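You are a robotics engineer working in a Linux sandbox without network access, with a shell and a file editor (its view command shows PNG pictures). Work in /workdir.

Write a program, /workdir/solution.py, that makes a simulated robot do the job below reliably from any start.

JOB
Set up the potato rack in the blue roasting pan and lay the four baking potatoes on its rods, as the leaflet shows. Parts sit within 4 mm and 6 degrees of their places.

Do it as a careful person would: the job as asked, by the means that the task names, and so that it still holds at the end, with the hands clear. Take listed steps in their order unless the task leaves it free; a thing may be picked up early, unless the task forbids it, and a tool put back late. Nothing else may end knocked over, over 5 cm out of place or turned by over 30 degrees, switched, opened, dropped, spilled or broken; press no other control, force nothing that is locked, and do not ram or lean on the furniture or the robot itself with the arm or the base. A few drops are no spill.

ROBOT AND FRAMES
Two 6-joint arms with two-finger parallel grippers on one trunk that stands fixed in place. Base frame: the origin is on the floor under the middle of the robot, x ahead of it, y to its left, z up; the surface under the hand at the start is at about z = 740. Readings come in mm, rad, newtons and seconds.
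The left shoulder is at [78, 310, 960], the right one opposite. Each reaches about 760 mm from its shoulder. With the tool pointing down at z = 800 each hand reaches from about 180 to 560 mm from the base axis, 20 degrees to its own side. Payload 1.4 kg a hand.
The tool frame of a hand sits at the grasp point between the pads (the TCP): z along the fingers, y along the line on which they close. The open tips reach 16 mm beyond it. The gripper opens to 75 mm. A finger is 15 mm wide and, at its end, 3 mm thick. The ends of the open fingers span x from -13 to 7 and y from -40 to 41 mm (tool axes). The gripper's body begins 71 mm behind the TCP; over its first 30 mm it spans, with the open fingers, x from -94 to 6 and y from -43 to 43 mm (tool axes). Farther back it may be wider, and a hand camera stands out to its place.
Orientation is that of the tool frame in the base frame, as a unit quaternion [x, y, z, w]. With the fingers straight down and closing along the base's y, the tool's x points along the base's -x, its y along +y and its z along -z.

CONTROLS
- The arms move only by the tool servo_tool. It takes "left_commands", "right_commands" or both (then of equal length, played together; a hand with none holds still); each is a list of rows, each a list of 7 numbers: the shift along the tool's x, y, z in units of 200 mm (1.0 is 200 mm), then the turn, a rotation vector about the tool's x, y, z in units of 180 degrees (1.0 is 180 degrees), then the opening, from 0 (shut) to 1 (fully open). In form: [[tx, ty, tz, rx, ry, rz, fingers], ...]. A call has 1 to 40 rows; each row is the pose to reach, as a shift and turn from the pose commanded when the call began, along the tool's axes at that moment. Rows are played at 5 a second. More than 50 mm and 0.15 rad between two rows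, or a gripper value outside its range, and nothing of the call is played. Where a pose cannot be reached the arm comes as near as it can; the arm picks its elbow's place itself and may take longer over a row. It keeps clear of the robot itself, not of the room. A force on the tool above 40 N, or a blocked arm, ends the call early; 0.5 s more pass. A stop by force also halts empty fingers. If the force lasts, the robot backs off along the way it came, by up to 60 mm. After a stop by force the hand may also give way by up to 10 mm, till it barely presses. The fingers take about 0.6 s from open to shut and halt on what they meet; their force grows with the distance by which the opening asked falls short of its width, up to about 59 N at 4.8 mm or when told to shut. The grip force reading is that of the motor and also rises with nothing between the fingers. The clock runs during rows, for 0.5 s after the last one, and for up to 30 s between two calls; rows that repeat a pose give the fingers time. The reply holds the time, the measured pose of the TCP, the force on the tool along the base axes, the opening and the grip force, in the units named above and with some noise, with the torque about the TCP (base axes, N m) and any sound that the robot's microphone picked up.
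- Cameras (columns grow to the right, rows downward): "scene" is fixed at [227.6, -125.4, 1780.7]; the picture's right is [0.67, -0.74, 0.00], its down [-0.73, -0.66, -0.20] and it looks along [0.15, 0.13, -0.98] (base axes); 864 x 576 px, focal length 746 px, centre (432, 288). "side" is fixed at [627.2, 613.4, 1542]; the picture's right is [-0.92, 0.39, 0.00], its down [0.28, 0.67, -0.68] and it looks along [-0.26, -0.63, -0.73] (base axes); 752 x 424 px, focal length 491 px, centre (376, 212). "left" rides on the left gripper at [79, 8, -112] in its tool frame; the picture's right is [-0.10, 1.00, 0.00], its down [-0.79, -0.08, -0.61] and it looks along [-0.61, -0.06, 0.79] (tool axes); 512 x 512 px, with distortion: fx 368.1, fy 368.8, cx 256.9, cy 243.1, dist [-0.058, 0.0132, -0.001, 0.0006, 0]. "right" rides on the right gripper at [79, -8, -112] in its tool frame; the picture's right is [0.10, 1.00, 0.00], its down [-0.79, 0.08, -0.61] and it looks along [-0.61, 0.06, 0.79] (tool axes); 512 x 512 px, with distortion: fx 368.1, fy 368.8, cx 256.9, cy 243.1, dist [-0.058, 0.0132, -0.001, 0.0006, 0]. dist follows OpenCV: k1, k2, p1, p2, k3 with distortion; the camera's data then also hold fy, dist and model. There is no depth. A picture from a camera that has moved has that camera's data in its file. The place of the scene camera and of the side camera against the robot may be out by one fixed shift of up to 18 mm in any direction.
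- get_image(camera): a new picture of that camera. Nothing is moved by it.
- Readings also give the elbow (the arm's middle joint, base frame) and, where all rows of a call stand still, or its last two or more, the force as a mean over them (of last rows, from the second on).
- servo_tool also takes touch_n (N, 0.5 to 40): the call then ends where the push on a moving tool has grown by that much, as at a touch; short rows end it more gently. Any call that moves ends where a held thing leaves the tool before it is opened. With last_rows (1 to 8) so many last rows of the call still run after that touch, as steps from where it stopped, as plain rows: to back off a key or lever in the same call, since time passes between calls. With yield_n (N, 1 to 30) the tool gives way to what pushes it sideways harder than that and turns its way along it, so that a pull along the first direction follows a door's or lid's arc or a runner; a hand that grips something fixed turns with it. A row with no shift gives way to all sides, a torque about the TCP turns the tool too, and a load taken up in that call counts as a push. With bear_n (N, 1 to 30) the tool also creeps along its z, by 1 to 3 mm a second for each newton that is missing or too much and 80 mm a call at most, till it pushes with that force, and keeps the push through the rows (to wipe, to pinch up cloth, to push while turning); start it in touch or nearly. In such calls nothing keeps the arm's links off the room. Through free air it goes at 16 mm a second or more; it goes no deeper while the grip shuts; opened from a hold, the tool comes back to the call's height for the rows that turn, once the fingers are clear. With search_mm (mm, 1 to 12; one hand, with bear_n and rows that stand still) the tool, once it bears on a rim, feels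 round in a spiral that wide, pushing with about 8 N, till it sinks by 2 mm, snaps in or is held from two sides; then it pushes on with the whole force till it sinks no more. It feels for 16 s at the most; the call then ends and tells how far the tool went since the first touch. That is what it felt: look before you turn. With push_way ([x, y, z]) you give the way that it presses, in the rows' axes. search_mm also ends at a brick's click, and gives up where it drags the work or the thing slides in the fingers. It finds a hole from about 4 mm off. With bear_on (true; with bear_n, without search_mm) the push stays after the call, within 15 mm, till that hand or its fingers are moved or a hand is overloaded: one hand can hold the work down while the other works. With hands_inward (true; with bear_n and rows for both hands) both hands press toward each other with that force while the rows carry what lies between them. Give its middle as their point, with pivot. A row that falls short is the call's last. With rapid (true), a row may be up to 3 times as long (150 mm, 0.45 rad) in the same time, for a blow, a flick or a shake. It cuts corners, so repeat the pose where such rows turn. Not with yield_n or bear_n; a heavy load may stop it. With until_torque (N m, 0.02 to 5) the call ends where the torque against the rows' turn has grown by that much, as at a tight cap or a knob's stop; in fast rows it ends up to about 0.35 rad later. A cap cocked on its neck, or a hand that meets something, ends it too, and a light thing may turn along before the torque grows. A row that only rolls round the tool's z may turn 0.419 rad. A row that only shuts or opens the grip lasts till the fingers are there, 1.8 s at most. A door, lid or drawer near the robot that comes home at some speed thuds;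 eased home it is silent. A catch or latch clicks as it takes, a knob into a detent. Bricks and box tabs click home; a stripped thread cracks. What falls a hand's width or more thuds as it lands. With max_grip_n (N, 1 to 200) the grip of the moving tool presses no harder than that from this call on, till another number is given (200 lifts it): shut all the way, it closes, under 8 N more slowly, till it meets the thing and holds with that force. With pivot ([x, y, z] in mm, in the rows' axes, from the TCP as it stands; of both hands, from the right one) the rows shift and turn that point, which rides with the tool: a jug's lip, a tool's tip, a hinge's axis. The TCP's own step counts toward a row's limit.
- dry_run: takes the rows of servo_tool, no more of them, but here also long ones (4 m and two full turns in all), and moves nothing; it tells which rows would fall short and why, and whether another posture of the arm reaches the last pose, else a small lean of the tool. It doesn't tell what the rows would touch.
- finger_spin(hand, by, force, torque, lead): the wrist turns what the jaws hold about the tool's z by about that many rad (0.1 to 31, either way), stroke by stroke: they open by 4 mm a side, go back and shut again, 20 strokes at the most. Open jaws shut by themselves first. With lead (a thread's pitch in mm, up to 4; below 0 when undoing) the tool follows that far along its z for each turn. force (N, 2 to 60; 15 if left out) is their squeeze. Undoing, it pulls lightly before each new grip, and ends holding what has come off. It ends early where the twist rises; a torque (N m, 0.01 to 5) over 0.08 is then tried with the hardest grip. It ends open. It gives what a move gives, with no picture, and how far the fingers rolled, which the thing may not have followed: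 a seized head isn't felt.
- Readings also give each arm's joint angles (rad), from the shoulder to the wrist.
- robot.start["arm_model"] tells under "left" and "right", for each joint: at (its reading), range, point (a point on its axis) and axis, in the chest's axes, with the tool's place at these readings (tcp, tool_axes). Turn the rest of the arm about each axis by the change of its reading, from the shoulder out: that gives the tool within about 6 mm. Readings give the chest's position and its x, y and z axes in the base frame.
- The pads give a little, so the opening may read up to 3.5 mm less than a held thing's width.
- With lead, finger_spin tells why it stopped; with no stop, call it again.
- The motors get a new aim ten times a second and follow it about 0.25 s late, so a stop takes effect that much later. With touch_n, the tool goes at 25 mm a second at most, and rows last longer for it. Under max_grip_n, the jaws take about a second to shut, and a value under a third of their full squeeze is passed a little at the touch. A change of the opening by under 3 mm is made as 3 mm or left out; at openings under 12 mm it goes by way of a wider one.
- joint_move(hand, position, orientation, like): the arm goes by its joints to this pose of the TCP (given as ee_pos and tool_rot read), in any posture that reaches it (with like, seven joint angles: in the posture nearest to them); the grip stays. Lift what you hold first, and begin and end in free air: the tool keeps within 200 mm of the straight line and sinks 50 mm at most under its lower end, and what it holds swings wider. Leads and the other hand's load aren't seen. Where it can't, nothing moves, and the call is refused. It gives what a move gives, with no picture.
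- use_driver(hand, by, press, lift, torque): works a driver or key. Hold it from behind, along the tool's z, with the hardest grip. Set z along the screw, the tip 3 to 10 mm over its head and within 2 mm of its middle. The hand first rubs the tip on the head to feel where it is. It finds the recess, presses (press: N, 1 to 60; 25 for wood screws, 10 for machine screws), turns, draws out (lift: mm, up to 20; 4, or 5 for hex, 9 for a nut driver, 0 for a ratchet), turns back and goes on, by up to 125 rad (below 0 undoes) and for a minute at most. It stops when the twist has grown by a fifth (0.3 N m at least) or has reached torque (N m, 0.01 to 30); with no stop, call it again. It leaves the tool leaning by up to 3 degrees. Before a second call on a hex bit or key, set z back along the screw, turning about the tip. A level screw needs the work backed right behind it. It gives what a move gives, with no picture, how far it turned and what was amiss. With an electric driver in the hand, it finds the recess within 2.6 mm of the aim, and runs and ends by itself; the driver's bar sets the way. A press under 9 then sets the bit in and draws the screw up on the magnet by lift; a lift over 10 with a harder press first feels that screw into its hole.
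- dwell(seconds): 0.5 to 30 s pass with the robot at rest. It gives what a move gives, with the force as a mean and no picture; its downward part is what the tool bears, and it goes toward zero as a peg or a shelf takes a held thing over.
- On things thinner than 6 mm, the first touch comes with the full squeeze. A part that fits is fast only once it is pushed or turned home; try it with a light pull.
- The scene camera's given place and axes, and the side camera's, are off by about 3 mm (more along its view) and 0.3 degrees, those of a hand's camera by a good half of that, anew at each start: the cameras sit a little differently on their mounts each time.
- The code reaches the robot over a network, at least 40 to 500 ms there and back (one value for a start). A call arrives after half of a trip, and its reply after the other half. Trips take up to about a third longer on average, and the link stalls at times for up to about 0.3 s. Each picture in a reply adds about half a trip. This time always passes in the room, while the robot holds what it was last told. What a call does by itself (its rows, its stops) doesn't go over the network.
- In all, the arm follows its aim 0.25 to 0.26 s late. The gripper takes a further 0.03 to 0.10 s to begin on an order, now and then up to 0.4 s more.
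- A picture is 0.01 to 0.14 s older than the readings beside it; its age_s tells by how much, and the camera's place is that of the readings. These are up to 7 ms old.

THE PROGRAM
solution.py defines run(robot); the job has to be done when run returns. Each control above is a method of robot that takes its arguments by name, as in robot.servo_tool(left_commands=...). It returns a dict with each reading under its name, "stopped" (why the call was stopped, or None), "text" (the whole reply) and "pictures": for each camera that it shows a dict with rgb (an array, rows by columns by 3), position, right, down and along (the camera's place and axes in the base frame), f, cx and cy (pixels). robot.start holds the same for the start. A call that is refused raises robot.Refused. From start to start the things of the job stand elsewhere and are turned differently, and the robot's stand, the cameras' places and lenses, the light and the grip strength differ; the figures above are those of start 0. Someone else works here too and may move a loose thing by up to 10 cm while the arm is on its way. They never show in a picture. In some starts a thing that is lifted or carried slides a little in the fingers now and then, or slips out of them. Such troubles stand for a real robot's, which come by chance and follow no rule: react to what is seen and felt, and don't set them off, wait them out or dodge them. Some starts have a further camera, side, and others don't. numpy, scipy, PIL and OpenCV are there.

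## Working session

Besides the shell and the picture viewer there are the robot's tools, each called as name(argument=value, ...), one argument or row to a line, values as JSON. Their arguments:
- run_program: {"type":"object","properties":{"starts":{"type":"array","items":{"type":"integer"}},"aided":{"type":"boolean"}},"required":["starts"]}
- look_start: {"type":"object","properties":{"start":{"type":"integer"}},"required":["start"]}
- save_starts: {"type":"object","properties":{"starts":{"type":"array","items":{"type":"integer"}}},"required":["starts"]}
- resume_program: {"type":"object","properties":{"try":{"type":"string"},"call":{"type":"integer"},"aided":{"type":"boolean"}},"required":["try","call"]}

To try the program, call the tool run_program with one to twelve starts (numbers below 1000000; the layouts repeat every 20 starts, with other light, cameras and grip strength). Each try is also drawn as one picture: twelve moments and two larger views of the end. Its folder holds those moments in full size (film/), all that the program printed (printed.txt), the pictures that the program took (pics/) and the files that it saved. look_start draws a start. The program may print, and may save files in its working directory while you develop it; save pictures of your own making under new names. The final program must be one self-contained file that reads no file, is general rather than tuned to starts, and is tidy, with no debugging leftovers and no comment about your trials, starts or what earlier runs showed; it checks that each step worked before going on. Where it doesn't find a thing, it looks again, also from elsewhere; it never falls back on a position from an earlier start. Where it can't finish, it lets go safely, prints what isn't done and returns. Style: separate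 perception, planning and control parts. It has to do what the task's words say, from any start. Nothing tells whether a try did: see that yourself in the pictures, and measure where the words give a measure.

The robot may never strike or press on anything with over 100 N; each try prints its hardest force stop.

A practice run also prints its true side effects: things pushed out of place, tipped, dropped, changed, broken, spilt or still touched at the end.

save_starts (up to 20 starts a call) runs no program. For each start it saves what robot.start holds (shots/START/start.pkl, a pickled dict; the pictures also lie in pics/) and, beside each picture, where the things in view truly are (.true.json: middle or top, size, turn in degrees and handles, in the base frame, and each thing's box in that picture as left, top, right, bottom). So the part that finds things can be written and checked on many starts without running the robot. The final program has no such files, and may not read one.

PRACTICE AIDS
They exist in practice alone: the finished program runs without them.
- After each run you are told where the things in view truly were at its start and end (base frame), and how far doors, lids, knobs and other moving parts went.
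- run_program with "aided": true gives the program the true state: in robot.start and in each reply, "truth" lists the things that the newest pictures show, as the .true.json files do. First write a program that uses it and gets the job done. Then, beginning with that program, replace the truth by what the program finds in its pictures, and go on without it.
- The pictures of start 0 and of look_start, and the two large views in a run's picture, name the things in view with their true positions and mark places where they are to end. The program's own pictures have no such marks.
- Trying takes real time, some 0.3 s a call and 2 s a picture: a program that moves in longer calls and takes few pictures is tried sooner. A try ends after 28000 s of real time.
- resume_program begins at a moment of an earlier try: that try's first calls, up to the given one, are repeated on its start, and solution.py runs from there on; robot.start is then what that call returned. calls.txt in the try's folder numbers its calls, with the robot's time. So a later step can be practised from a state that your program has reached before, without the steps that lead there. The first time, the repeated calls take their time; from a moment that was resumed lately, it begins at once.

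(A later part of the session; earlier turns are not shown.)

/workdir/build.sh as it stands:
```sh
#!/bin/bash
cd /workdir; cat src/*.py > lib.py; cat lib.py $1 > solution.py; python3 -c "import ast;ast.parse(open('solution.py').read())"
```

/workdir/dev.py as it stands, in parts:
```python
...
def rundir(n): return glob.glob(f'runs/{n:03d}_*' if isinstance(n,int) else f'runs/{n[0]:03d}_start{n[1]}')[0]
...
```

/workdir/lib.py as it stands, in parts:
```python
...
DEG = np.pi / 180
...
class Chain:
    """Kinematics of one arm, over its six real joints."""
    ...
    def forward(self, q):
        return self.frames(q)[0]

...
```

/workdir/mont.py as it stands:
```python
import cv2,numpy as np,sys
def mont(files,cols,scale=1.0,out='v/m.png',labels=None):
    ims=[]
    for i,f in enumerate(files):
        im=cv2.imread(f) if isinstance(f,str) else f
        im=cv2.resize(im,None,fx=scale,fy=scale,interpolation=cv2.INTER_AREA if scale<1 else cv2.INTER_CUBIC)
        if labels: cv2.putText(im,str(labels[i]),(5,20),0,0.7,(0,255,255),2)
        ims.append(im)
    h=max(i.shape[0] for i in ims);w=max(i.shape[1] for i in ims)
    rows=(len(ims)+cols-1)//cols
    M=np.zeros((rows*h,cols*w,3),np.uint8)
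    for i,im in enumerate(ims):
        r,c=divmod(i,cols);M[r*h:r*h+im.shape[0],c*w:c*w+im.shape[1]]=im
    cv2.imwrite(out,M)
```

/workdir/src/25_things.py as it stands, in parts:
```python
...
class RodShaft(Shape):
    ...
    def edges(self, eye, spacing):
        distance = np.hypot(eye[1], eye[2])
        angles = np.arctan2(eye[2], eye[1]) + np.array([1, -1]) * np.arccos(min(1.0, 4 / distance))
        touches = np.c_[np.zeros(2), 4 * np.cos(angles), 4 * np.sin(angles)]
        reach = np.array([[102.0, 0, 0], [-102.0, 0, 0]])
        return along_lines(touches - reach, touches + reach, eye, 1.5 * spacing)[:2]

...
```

View /workdir/v/r7.png

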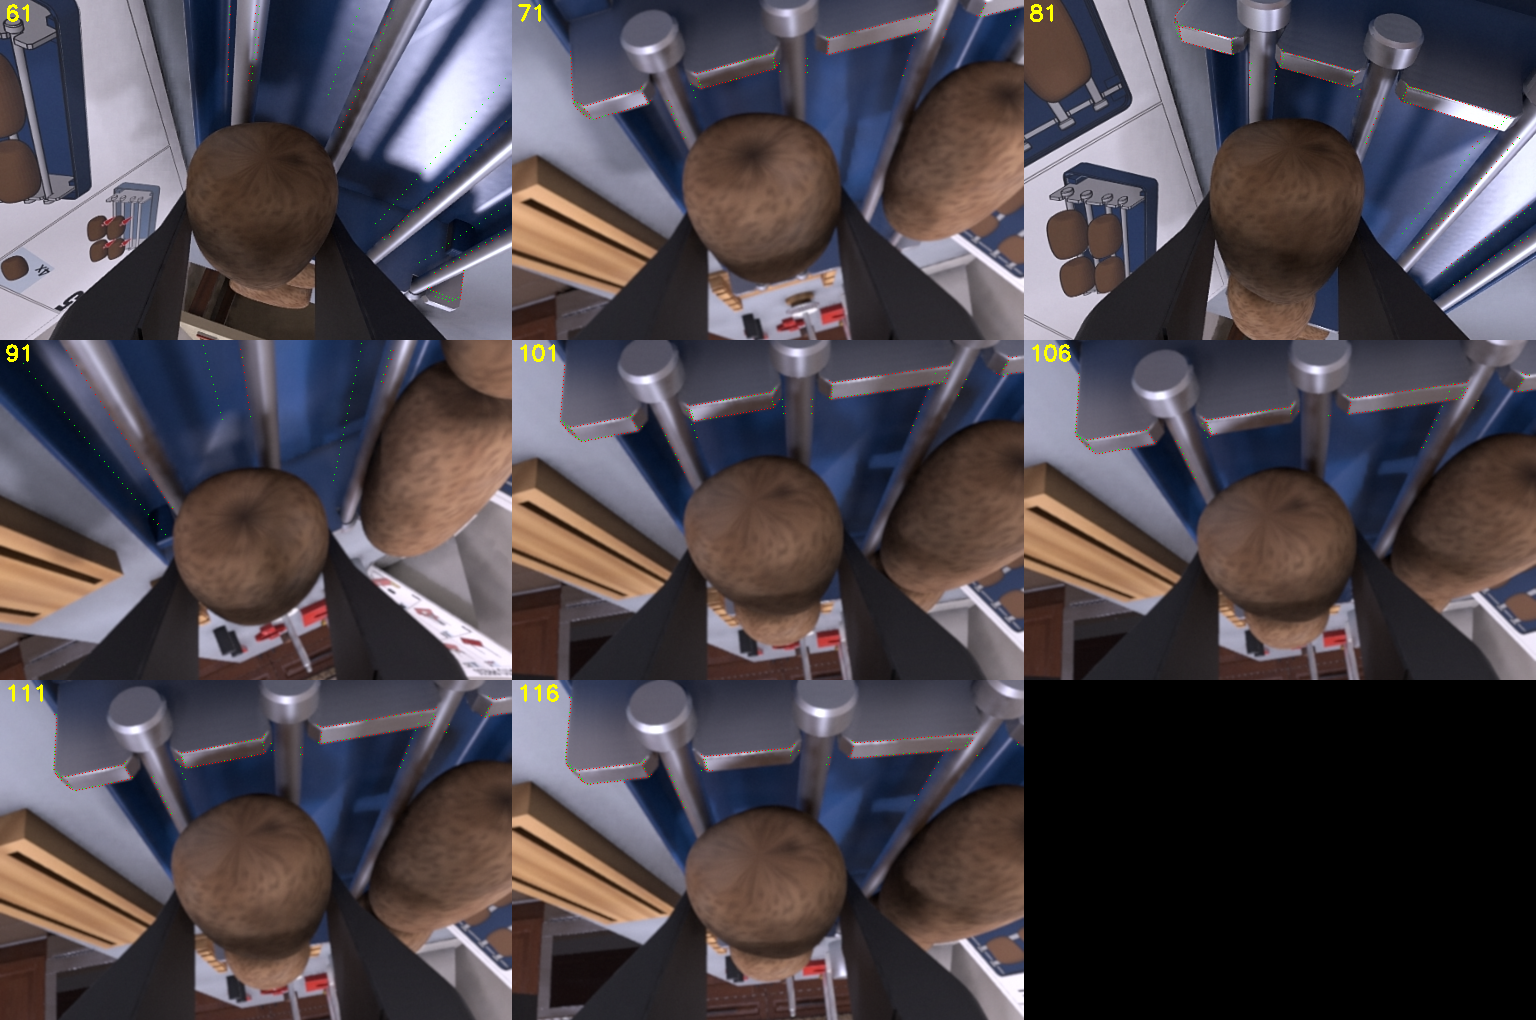

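```bash
cd /workdir && sed -i 's/return along_lines(touches - reach, touches + reach, eye, 1.5 \* spacing)/return along_lines(touches + reach, touches - reach, eye, 1.5 * spacing)/' src/25_things.py && ./build.sh && python3 s5.py | cut -c1-190; grep -v "^   fit" runs/018_start7/log.txt | tail -48 | head -24
```

```text
54 l (38, -52) 157 0.78 corr at potato [-3.02  2.27 -0.51] [-0.23 -0.32  0.7 ] sd [0.16 0.48 0.34] 0.05 
55 l (38, -52) 131 0.83 corr at potato [-2.92  2.83 -0.13] [-0.04 -0.21  0.64] sd [0.19 0.7  0.15] 0.05 
58 l (38, -52) 121 0.88 corr at potato [-3.43  2.45 -0.16] [-0.23 -0.22  0.65] sd [0.15 0.72 0.11] 0.05 sunk 2 [-1.2  -2.64  4.58  0.15  0.33 -0.17] ('TRUE', [37.0, -51.0, 69.0], 1, 2)
64 l (38, 52) 139 0.68 corr at potato [0.84 0.33 3.95] [0.02 0.31 0.31] sd [0.36 0.54 0.5 ] 0.05 
65 l (38, 52) 257 0.93 corr at potato [ 0.59 -0.24  3.86] [0.29 0.41 0.32] sd [0.37 0.41 0.52] 0.05 
68 l (38, 52) 257 0.93 corr at potato [ 0.6  -0.19  3.21] [0.2  0.33 0.25] sd [0.38 0.4  0.55] 0.05 sunk 2 [0.33 0.5  1.3  0.57 0.57 0.23] ('TRUE', [38.0, 53.0, 69.0], 2, 2)
74 l (-38, -52) 42 0.84 corr at potato [-7.28  2.64  0.1 ] [0.07 0.08 0.49] sd [0.58 1.76 0.79] 0.04 
75 l (-38, -52) 49 0.92 corr at potato [-6.69  0.24  0.21] [-0.09 -0.2   0.55] sd [0.24 3.   0.25] 0.04 
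78 l (-38, -52) 55 0.92 corr at potato [-8.08  0.26  0.95] [-0.18 -1.07  0.62] sd [0.3 3.  0.3] 0.04 sunk 2 [0.88 1.93 4.38 0.67 0.08 0.31] ('TRUE', [-44.0, -52.0, 70.0], 1, 1)
80 l (-38, -52) 82 0.88 corr at potato [0.13 0.14 0.79] [-0.    1.3   0.29] sd [0.18 3.   0.13] 0.04 
83 l (-38, -52) 85 0.87 corr at potato [0.37 0.07 1.81] [-0.08  1.57  0.34] sd [0.17 3.   0.1 ] 0.04 sunk 2 [ 0.92  0.81  2.72 -0.37  0.04  0.44] ('TRUE', [-30.0, -51.0, 72.0], 2, 2)
85 l (-38, -52) 44 0.71 corr at potato [-6.92  0.26 -1.96] [0.12 0.25 0.15] sd [0.51 3.   0.52] 0.04 
88 l (-38, -52) 52 0.72 corr at potato [-7.32  0.26 -0.38] [-0.05  1.04  0.4 ] sd [0.23 3.   0.17] 0.04 sunk 2 [0.96 1.9  3.43 0.99 0.08 0.46] ('TRUE', [-46.0, -52.0, 70.0], 2, 0)
90 l (-38, -52) 82 0.91 corr at potato [0.76 0.65 0.06] [-0.23  1.09  0.47] sd [0.15 2.76 0.1 ] 0.04 
93 l (-38, -52) 76 0.72 corr at potato [2.5  0.19 1.85] [ 0.03 -0.87  0.31] sd [0.16 3.   0.15] 0.04 sunk 2 [ 0.6  -0.    3.53 -1.41  0.58  0.77] ('TRUE', [-32.0, -51.0, 72.0], 2, 3)
99 l (-38, 52) 40 0.89 corr at potato [-3.25  0.14 -0.72] [0.05 0.22 0.11] sd [0.69 3.   1.09] 0.03 
100 l (-38, 52) 192 0.82 corr at potato [-2.5  -0.61  2.81] [-0.45  0.15  0.3 ] sd [0.41 0.49 0.79] 0.05 
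101 l (-38, 52) 185 0.89 corr at potato [-2.2  -0.63  2.37] [-0.72  0.24  0.21] sd [0.39 0.48 0.75] 0.05 sunk 0 [-1.03 -0.37  2.36  0.26 -0.98 -0.16] ('TRUE', [-42.0, 52.0, 69.0], 2, 1)
57 r (38, 52) 174 0.86 corr at potato [ 1.79 -4.36 -2.17] [ 0.12 -0.09  0.49] sd [0.15 0.52 0.32] 0.05 
58 r (38, 52) 134 0.85 corr at potato [ 2.34 -4.01 -1.07] [-0.    0.3   0.48] sd [0.19 0.76 0.15] 0.05 
61 r (38, 52) 128 0.86 corr at potato [ 2.37 -2.55 -3.27] [ 0.49 -1.03  0.31] sd [0.18 0.75 0.13] 0.05 sunk 2 [-0.51  0.26  2.66 -0.31  0.85  0.67] ('TRUE', [38.7, 48.8, 69.0], 1, 1)
67 l (-38, 52) 49 0.48 corr at potato [-1.35  1.    0.62] [-0.46 -0.49  0.46] sd [0.47 0.46 0.39] 0.04 
68 l (-38, 52) 162 0.82 corr at potato [-0.77  0.29 -0.79] [-0.52  0.03  0.32] sd [0.43 0.4  0.42] 0.05 
71 l (-38, 52) 212 0.86 corr at potato [-0.87  0.39 -1.81] [-0.53 -0.24  0.49] sd [0.39 0.43 0.74] 0.05 sunk 2 [ 0.23 -0.32  2.23  0.04 -0.18  0.33] ('TRUE', [-38.8, 53.4, 69.0], 1, 2)
77 r (38, -52) 143 0.66 corr at potato [-0.73 -1.04 -2.28] [0.14 0.32 0.31] sd [0.35 0.54 0.53] 0.05 
78 r (38, -52) 235 0.86 corr at potato [-0.35 -1.1  -0.6 ] [0.17 0.39 0.46] sd [0.38 0.43 0.59] 0.05 
81 r (38, -52) 243 0.87 corr at potato [-0.54 -1.12 -0.37] [0.17 0.4  0.46] sd [0.36 0.41 0.56] 0.05 sunk 2 [ 0.77 -0.08  2.05  0.56  0.04 -0.89] ('TRUE', [38.8, -52.4, 69.0], 0, 1)
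87 l (-38, -52) 85 0.79 corr at potato [-2.13  1.89 -3.52] [ 0.74 -0.33  0.48] sd [0.48 1.25 0.64] 0.04 
88 l (-38, -52) 56 0.77 corr at potato [-2.2   0.46 -2.38] [0.1  0.43 0.53] sd [0.28 3.   0.22] 0.04 
91 l (-38, -52) 65 0.9 corr at potato [-1.89 -0.14 -0.57] [-0.36 -0.67  0.47] sd [0.25 3.   0.18] 0.04 sunk 2 [ 0.97 -0.02  5.31  0.81 -1.22 -0.02] ('TRUE', [-38.5, -50.8, 72.0], 1, 4)
97 l (-38, 52) 31 0.56 corr at potato [-1.29  0.87 -3.98] [0.33 0.26 0.46] sd [0.74 3.   1.12] 0.03 
98 l (-38, 52) 219 0.86 corr at potato [-0.83 -1.36 -0.85] [-0.59  0.13  0.49] sd [0.41 0.4  0.69] 0.05 
101 l (-38, 52) 225 0.88 corr at potato [-0.81  0.05 -1.38] [-0.42 -0.01  0.49] sd [0.37 0.37 0.65] 0.05 sunk 2 [ 1.56  2.81  4.96  1.37 -0.71  0.33] ('TRUE', [-36.5, 48.6, 69.0], 1, 7)
103 l (-38, 52) 215 0.85 corr at potato [-1.17 -1.56 -3.29] [-1.4   0.03  0.36] sd [0.42 0.39 0.7 ] 0.05 
106 l (-38, 52) 191 0.84 corr at potato [-0.33 -0.28 -1.65] [-1.08  0.06  0.32] sd [0.39 0.41 0.72] 0.05 sunk 2 [ 0.75  0.13  5.5   2.13 -0.4  -0.22] ('TRUE', [-36.3, 46.6, 69.0], 3, 7)
108 l (-38, 52) 217 0.85 corr at potato [-1.09 -1.29 -3.03] [-1.22  0.04  0.4 ] sd [0.45 0.43 0.73] 0.05 
111 l (-38, 52) 210 0.84 corr at potato [-0.67 -0.18 -2.39] [-0.99  0.04  0.35] sd [0.43 0.42 0.73] 0.05 sunk 2 [ 0.96  1.31  7.08  1.93 -0.17  1.5 ] ('TRUE', [-35.5, 48.6, 74.0], 3, 6)
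113 l (-38, 52) 213 0.79 corr at potato [-1.   -1.43 -2.17] [-1.52  0.2   0.36] sd [0.38 0.36 0.63] 0.05 
116 l (-38, 52) 179 0.81 corr at potato [-0.41 -0.22 -1.65] [-1.14  0.19  0.14] sd [0.48 0.46 0.7 ] 0.05 sunk 2 [ 1.24  1.06  4.91  1.96 -1.38  0.51] ('TRUE', [-36.4, 47.6, 69.0], 2, 6)
54 r (38, 52) 155 0.79 corr at potato [-0.19 -4.78 -0.38] [-0.58  0.35  0.67] sd [0.16 0.62 0.42] 0.05 
55 r (38, 52) 118 0.73 corr at potato [ 0.82 -8.96  1.03] [-0.7   0.96  1.25] sd [0.2  1.02 0.17] 0.05 
58 r (38, 52) 121 0.8 corr at potato [ 0.9  -6.82  0.51] [-0.76  0.68  1.08] sd [0.17 1.   0.13] 0.05 sunk 2 [-0.38  0.16  3.02  0.31  0.33 -0.92] ('TRUE', [38.1, 49.7, 69.0], -1, 1)
64 l (38, -52) 143 0.8 corr at potato [-2.38 -3.64  0.82] [-0.18 -0.15 -0.08] sd [0.16 0.43 0.63] 0.04 
potato in hand 87 [ 0.06 -0.2   0.26 -0.29  0.3   0.25]
pan seen [ 1.63 -0.55  1.75 -0.16 -0.21  0.02]
potato in hand 88 [-0.62  0.62  1.28  0.23  1.22  0.12]
  sank 11.9 7.7 0.0
  sank 4.3 0.2 2.0
  sank 4.1 -0.4 5.0
potato in hand 89 [-0.36 -0.57  0.9  -0.08  1.38  0.81]
potato in hand 90 [ 0.53  1.02 -1.61  0.21 -2.38 -1.58]
potato in hand 91 [-0.16 -0.01 -0.05 -0.08  0.01 -0.06]
sunk 2 [ 0.97 -0.02  5.31  0.81 -1.22 -0.02] ('TRUE', [-38.5, -50.8, 72.0], 1, 4)
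settled [-0.3  -2.98  1.7  -1.05  1.13  2.34] ('TRUE', [-36.5, -51.7, 68.0], 3, 2)
laid 93 (38, 52) True [-3.84 -2.85  0.21 -2.03 -1.17  1.16] ('TRUE', [0.8, -4.2, 0.0], 1, 2)
laid 93 (38, -52) False [ 2.88 -2.72  0.79  0.78  3.49 -0.16] ('TRUE', [0.7, 0.6, 0.0], 0, 4)
laid 93 (-38, -52) True [-0.48 -2.87  0.43 -0.89  0.41  2.53] ('TRUE', [1.5, 0.3, 0.0], 3, 2)
MOVE left 1 (-38, 52) [ -3. -38.   1.]
potato seen 94 [ 0.09 -0.24  0.13  0.08 -0.89  0.35]
potato seen 95 [-0.33 -0.37 -0.37  0.11 -0.35 -0.08]
potato in hand 96 [-1.59 -0.47  0.05 -0.11  0.37 -0.27]
potato in hand 97 [ 0.66  0.17 -0.07 -0.13 -0.22  0.36]
pan seen [ 0.79  0.39  0.01 -0.   -0.06  0.04]
potato in hand 98 [ 0.06 -0.33  0.88 -0.01 -1.18 -0.4 ]
  sank 7.8 4.9 0.0
potato in hand 99 [-2.26  0.32  3.72  0.06 -3.43  0.11]
potato in hand 100 [ 1.    0.42 -1.59  0.03  2.22  0.8 ]
```

```bash
cd /workdir && python3 - <<'E'
from dev import *
M,F=pickle.load(open(rundir((18,7))+'/moves.pkl','rb'))
st=pickle.load(open('shots/7/start.pkl','rb'));ch=Chain(st,'left')
for k,f in list(enumerate(F))[-72:-36]:
    A,G,B=(ch.forward(f[x]) for x in ('a0','goal','a1'))
    print(k,f['hand'][0],f['n'],'want',(f['goal']-f['a0'])/DEG,'got',(f['a1']-f['a0'])/DEG,'xyz want',(G-A)[:3,3],'got',(B-A)[:3,3], round(f['a1'][2]/DEG))
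E
```

```text
210 l 1 want [0.42 0.   0.   0.   0.85 0.81] got [ 0.24 -0.32  0.    0.12  1.02  0.76] xyz want [-1.73 -1.61 -0.8 ] got [-0.05  0.17  2.08] 30
211 l 1 want [0.23 0.35 0.   0.   0.   0.  ] got [ 0.23  0.03  0.   -0.04 -0.    0.  ] xyz want [-2.07 -1.47 -3.45] got [-1.33 -1.99 -0.24] 30
212 l 1 want [0.   0.32 0.   0.   0.   0.  ] got [ 0.    0.93 -0.76  0.44  0.   -0.  ] xyz want [-0.64  0.39 -3.21] got [-0.87  0.53 -5.49] 29
213 l 4 want [0.   0.58 0.   0.   0.   0.  ] got [ 0.    0.75 -0.46  0.06  0.    0.  ] xyz want [-1.21  0.73 -5.77] got [-0.26  0.15 -4.93] 29
214 l 1 want [0.88 0.35 0.   0.   2.59 0.55] got [ 0.77  0.26 -0.81  0.27  2.32  0.79] xyz want [-2.02 -1.   -5.64] got [-0.05 -1.84 -0.35] 27
215 l 1 want [0.   0.58 0.   0.   0.   0.66] got [ 0.    0.53 -1.07  0.47  0.    0.8 ] xyz want [-1.74  0.8  -5.79] got [ 0.07 -0.39  0.02] 26
216 l 1 want [ 0.    0.    0.93  0.    0.   -1.14] got [ 0.    0.27 -0.82  1.18  0.   -1.34] xyz want [-2.11  1.8  -5.07] got [-0.97  1.17  0.59] 25
217 l 1 want [ 0.    0.58  0.    0.    0.   -0.18] got [ 0.    0.82 -1.47  0.53 -0.1  -0.11] xyz want [-1.11  0.77 -5.8 ] got [ 0.99 -0.89 -0.52] 24
218 l 1 want [0.   0.   0.92 0.   0.   0.46] got [ 0.   -1.17  2.42 -1.25  0.    0.46] xyz want [-3.19  1.79 -5.11] got [-1.06  0.47 -0.26] 24
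219 l 1 want [ 0.    0.    0.8   0.    0.   -0.34] got [ 0.   -0.61  1.23 -0.78  0.    0.  ] xyz want [-2.27  1.55 -4.41] got [ 0.1  -0.06  0.19] 26
220 l 1 want [ 0.    0.    0.83  0.    0.   -0.35] got [ 0.  0.  0. -0.  0. -0.] xyz want [-2.39  1.63 -4.58] got [ 0.   -0.   -0.02] 26
221 l 1 want [ 0.    0.    0.83  0.    0.   -0.34] got [0. 0. 0. 0. 0. 0.] xyz want [-2.39  1.63 -4.57] got [0. 0. 0.] 26
222 l 1 want [-0.41  0.    1.16  0.   -1.54 -0.64] got [-0.29 -0.09  0.02  0.64 -1.18 -0.85] xyz want [-3.33  2.17 -5.1 ] got [-1.7   1.    1.04] 24
223 l 1 want [ 0.    0.    0.9   0.    0.19 -0.81] got [ 0.   -0.21  0.67 -0.62  0.   -0.46] xyz want [-1.89  2.13 -5.09] got [ 0.8  -0.31 -0.92] 25
224 l 1 want [0.   0.   0.84 0.   0.   0.  ] got [ 0.   -0.1   0.29 -0.17  0.    0.  ] xyz want [-2.66  1.63 -4.62] got [-0.13  0.08 -0.45] 25
225 l 1 want [0.   0.   0.78 0.   0.   0.  ] got [ 0.   -0.01  0.    0.1   0.    0.  ] xyz want [-2.48  1.53 -4.31] got [-0.31  0.19  0.02] 25
226 l 1 want [0.24 0.   0.   0.48 0.57 0.  ] got [ 0.09 -0.55  1.74 -0.71  0.29  0.  ] xyz want [-2.11  0.3  -1.02] got [-1.89  1.06 -3.6 ] 25
227 l 1 want [-0.28  0.    0.    0.   -1.26 -0.44] got [-0.15 -0.12  1.2  -0.8  -1.17 -0.63] xyz want [-0.15 -0.51  1.09] got [-1.48 -0.88 -3.47] 26
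228 l 1 want [ 0.   -0.58  0.    0.    0.34  0.54] got [ 0.   -1.08  0.67 -0.31  0.16  0.64] xyz want [1.43 0.04 5.45] got [ 1.01 -0.35  7.27] 27
229 l 1 want [0.29 0.   0.   0.   1.24 0.19] got [ 0.15  0.01  0.02 -0.    0.91  0.12] xyz want [ 0.26  0.38 -1.05] got [ 0.54  0.87 -0.95] 27
230 l 2 want [ 0.    0.82 -4.37  3.55  0.    0.  ] got [ 0.   -0.1  -1.61  2.05  0.    0.  ] xyz want [-0.01  0.   12.  ] got [-1.59  0.99  7.6 ] 26
231 l 2 want [-1.04 -4.03  8.61 -6.89 -2.44  1.81] got [-0.89 -3.61  8.01 -6.5  -1.99  1.66] xyz want [3.96 1.37 2.21] got [3.8  1.17 0.55] 34
232 l 4 want [0.   0.62 0.   0.   0.   0.  ] got [ 0.    0.47  0.12 -0.07  0.06  0.01] xyz want [-1.3   0.77 -6.15] got [-1.08  0.82 -5.3 ] 34
233 l 1 want [0.48 0.35 0.   0.   0.91 0.  ] got [ 0.32 -0.12  0.64 -0.29  0.81  0.  ] xyz want [-2.12 -1.55 -4.33] got [-1.5  -0.25 -2.79] 34
234 l 1 want [0.42 0.   0.   0.   1.07 0.  ] got [ 0.54  0.14 -0.53  0.    0.98  0.11] xyz want [-0.67 -1.09 -0.91] got [-0.14 -3.22  0.72] 33
235 l 1 want [ 0.    0.    0.    0.54  0.53 -0.43] got [ 0.   -0.21  0.21  0.59  0.4  -0.42] xyz want [-0.56  2.28 -1.05] got [-1.23  2.28 -0.09] 34
236 l 1 want [ 0.    0.    0.    0.    0.23 -0.29] got [ 0.   -0.03 -0.25  0.25  0.01 -0.4 ] xyz want [ 0.62  0.5  -0.17] got [ 0.37 -0.04  1.38] 33
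237 l 1 want [ 0.    0.46  0.    0.    0.   -0.28] got [ 0.   -0.22  1.09 -0.91  0.   -0.22] xyz want [-0.79  0.6  -4.6 ] got [-0.01  0.09 -2.83] 34
238 l 1 want [0.38 0.   0.   0.   1.22 0.78] got [ 0.29  0.   -0.6   0.23  1.38  0.81] xyz want [-0.78 -0.39 -1.  ] got [ 1.33 -0.04  1.95] 33
239 l 1 want [ 0.    0.46  0.    0.   -0.59  0.  ] got [ 0.    0.23 -0.09 -0.15 -0.56  0.12] xyz want [-2.03 -0.71 -4.12] got [-0.77 -1.45 -1.24] 33
240 l 1 want [0.   0.31 0.   0.   0.   0.61] got [ 0.    0.    0.   -0.    0.    0.57] xyz want [-1.15  0.45 -3.16] got [-0.43  0.02 -0.03] 33
241 l 1 want [0.99 0.   0.   0.   3.54 1.01] got [ 0.93 -0.42  0.31  0.    2.89  0.92] xyz want [-0.53 -0.14 -2.54] got [-1.47 -1.09  0.28] 33
242 l 1 want [ 0.    0.38  0.    0.    0.53 -0.9 ] got [ 0.    0.    0.    0.    0.   -0.93] xyz want [ 0.81  1.72 -4.09] got [ 0.71 -0.03  0.07] 33
243 l 1 want [0.   0.38 0.   0.   0.52 0.  ] got [0.   0.   0.   0.   0.06 0.  ] xyz want [ 0.1   1.73 -4.15] got [ 0.1   0.13 -0.04] 33
244 l 1 want [0.   0.38 0.   0.   0.47 0.  ] got [ 0.    0.01  0.   -0.01  0.01  0.13] xyz want [ 0.    1.6  -4.12] got [-0.07  0.01 -0.08] 33
245 l 1 want [0.46 0.   0.   0.66 0.99 0.  ] got [ 0.54 -0.35  0.76  0.    1.22  0.  ] xyz want [-3.3  -0.1  -1.44] got [-2.94 -0.58 -1.49] 32
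```

```bash
cd /workdir && for d in runs/016_start* runs/017_start* runs/018_start*; do echo $d; grep -h "^seated\|^left \[" $d/log.txt | cut -c1-110 | paste - - | awk '{print "   ",$0}' | sed 's/  */ /g' | cut -c1-200; done 2>/dev/null | head -60
```

```text
runs/016_start0
 seated [ 2.19 0.84 -2.03 -0.29 -0.43 0.1 ] [-1.4, -0.6, 0.3]	left [ 0.37 0.67 -1.24 -0.06 0.03 -0.02] ('TRUE', [-1.1, -110.0, 30.0], 0, 0)
 seated [ 1.27 -0.73 -0.75 -0.11 -0.3 -0.27] [-3.3, 2.1, 0.6]	left [-0.13 0.37 -0.49 0.1 -0.05 -0.18] ('TRUE', [0.1, 109.0, 30.0], -1, 0)
runs/016_start11
 seated [ 2.39 0.29 -1.81 0.06 -0.22 0.05] [-5.7, -1.2, -0.4]	left [-0.41 -0.44 -0.97 -0.03 0.02 -0.07] ('TRUE', [-0.6, -110.4, 30.0], 0, 0)
runs/017_start0
 seated [ 1.98 0.03 -1.71 -0.01 -0.61 -0.05] [-2.6, -0.4, -0.5]	left [-0.28 -0.07 -1.05 0.06 -0.07 -0.06] ('TRUE', [-1.1, -110.0, 30.0], 0, 0)
 seated [ 1.45 -0.16 -0.71 0.08 -0.45 0.12] [-3.0, 0.6, 0.1]	left [-0.41 0.24 -0.81 -0.22 -0.1 0.12] ('TRUE', [-0.9, 110.0, 30.0], 0, 0)
runs/017_start11
 seated [ 2.24 0.79 -1.26 0.2 -0.44 0.06] [-2.2, 0.2, -0.7]	left [-0.32 0.01 -1.3 -0.23 -0.17 -0.08] ('TRUE', [-0.5, -109.4, 30.0], 0, 0)
 seated [ 1.59 -0.35 -0.72 -0.39 -0.42 0.09] [-2.2, 1.4, -0.9]	left [-0.68 0.43 0.09 -0.15 0. -0.01] ('TRUE', [-0.4, 110.5, 30.0], 0, 0)
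runs/018_start0
 seated [ 2.01 0.12 -2.23 0.18 -0.36 -0.03] [-3.2, -0.1, 0.3]	left [ 0.09 0.42 -1.06 -0.05 -0.02 -0.08] ('TRUE', [-1.1, -110.0, 30.0], 0, 0)
 seated [ 1.36 -0.27 -0.86 -0.16 -0.47 -0.07] [-2.4, 1.2, 0.0]	left [-0.48 0.41 -0.73 -0.16 -0.09 -0.03] ('TRUE', [-0.9, 110.0, 30.0], 0, 0)
runs/018_start10
 seated [ 2.43 0.65 -1.55 0.24 -0.42 -0.05] [-3.2, -0.2, -0.8]	left [-3.18 -0.28 2.49 0.06 -0.29 -0.03] ('TRUE', [-1.0, -111.0, 30.0], 0, 0)
 seated [ 2.75 -0.3 -0.29 -0.17 -0.96 0.12] [-2.6, 1.0, -1.3]	left [-0.15 0.16 -0.78 -0.5 0.25 0.11] ('TRUE', [-1.0, 110.0, 30.0], 0, 0)
runs/018_start7
 seated [ 2.82 0.36 -1.56 -0.1 -0.44 -0.15] [-2.7, -0.4, 0.0]	left [ 0.13 -0.61 -1.37 -0.43 -0.05 -0.33] ('TRUE', [-0.3, -110.3, 30.0], 0, 0)
 seated [ 3.01 -0.74 -0.47 0.01 -0.73 0.11] [-1.8, 0.9, -0.5]	left [-0.61 0.15 -0.05 -0.61 0.18 0.01] ('TRUE', [-0.6, 109.2, 30.0], 0, 0)
runs/018_start8
 seated [ 2.27 0.16 -0.92 0.12 -0.5 -0.13] [-3.1, -1.4, -1.0]	left [-0.45 2.36 -1.37 -0.17 0. -0.22] ('TRUE', [-1.0, -110.0, 30.0], 0, 0)
 seated [ 0.96 0.01 -2.89 0.04 -0.14 -0.03] [-3.8, 0.1, -0.3]	left [ 0.35 -0. -1.09 0. -0.07 0.1 ] ('TRUE', [-1.0, 110.0, 30.0], 0, 0)
```

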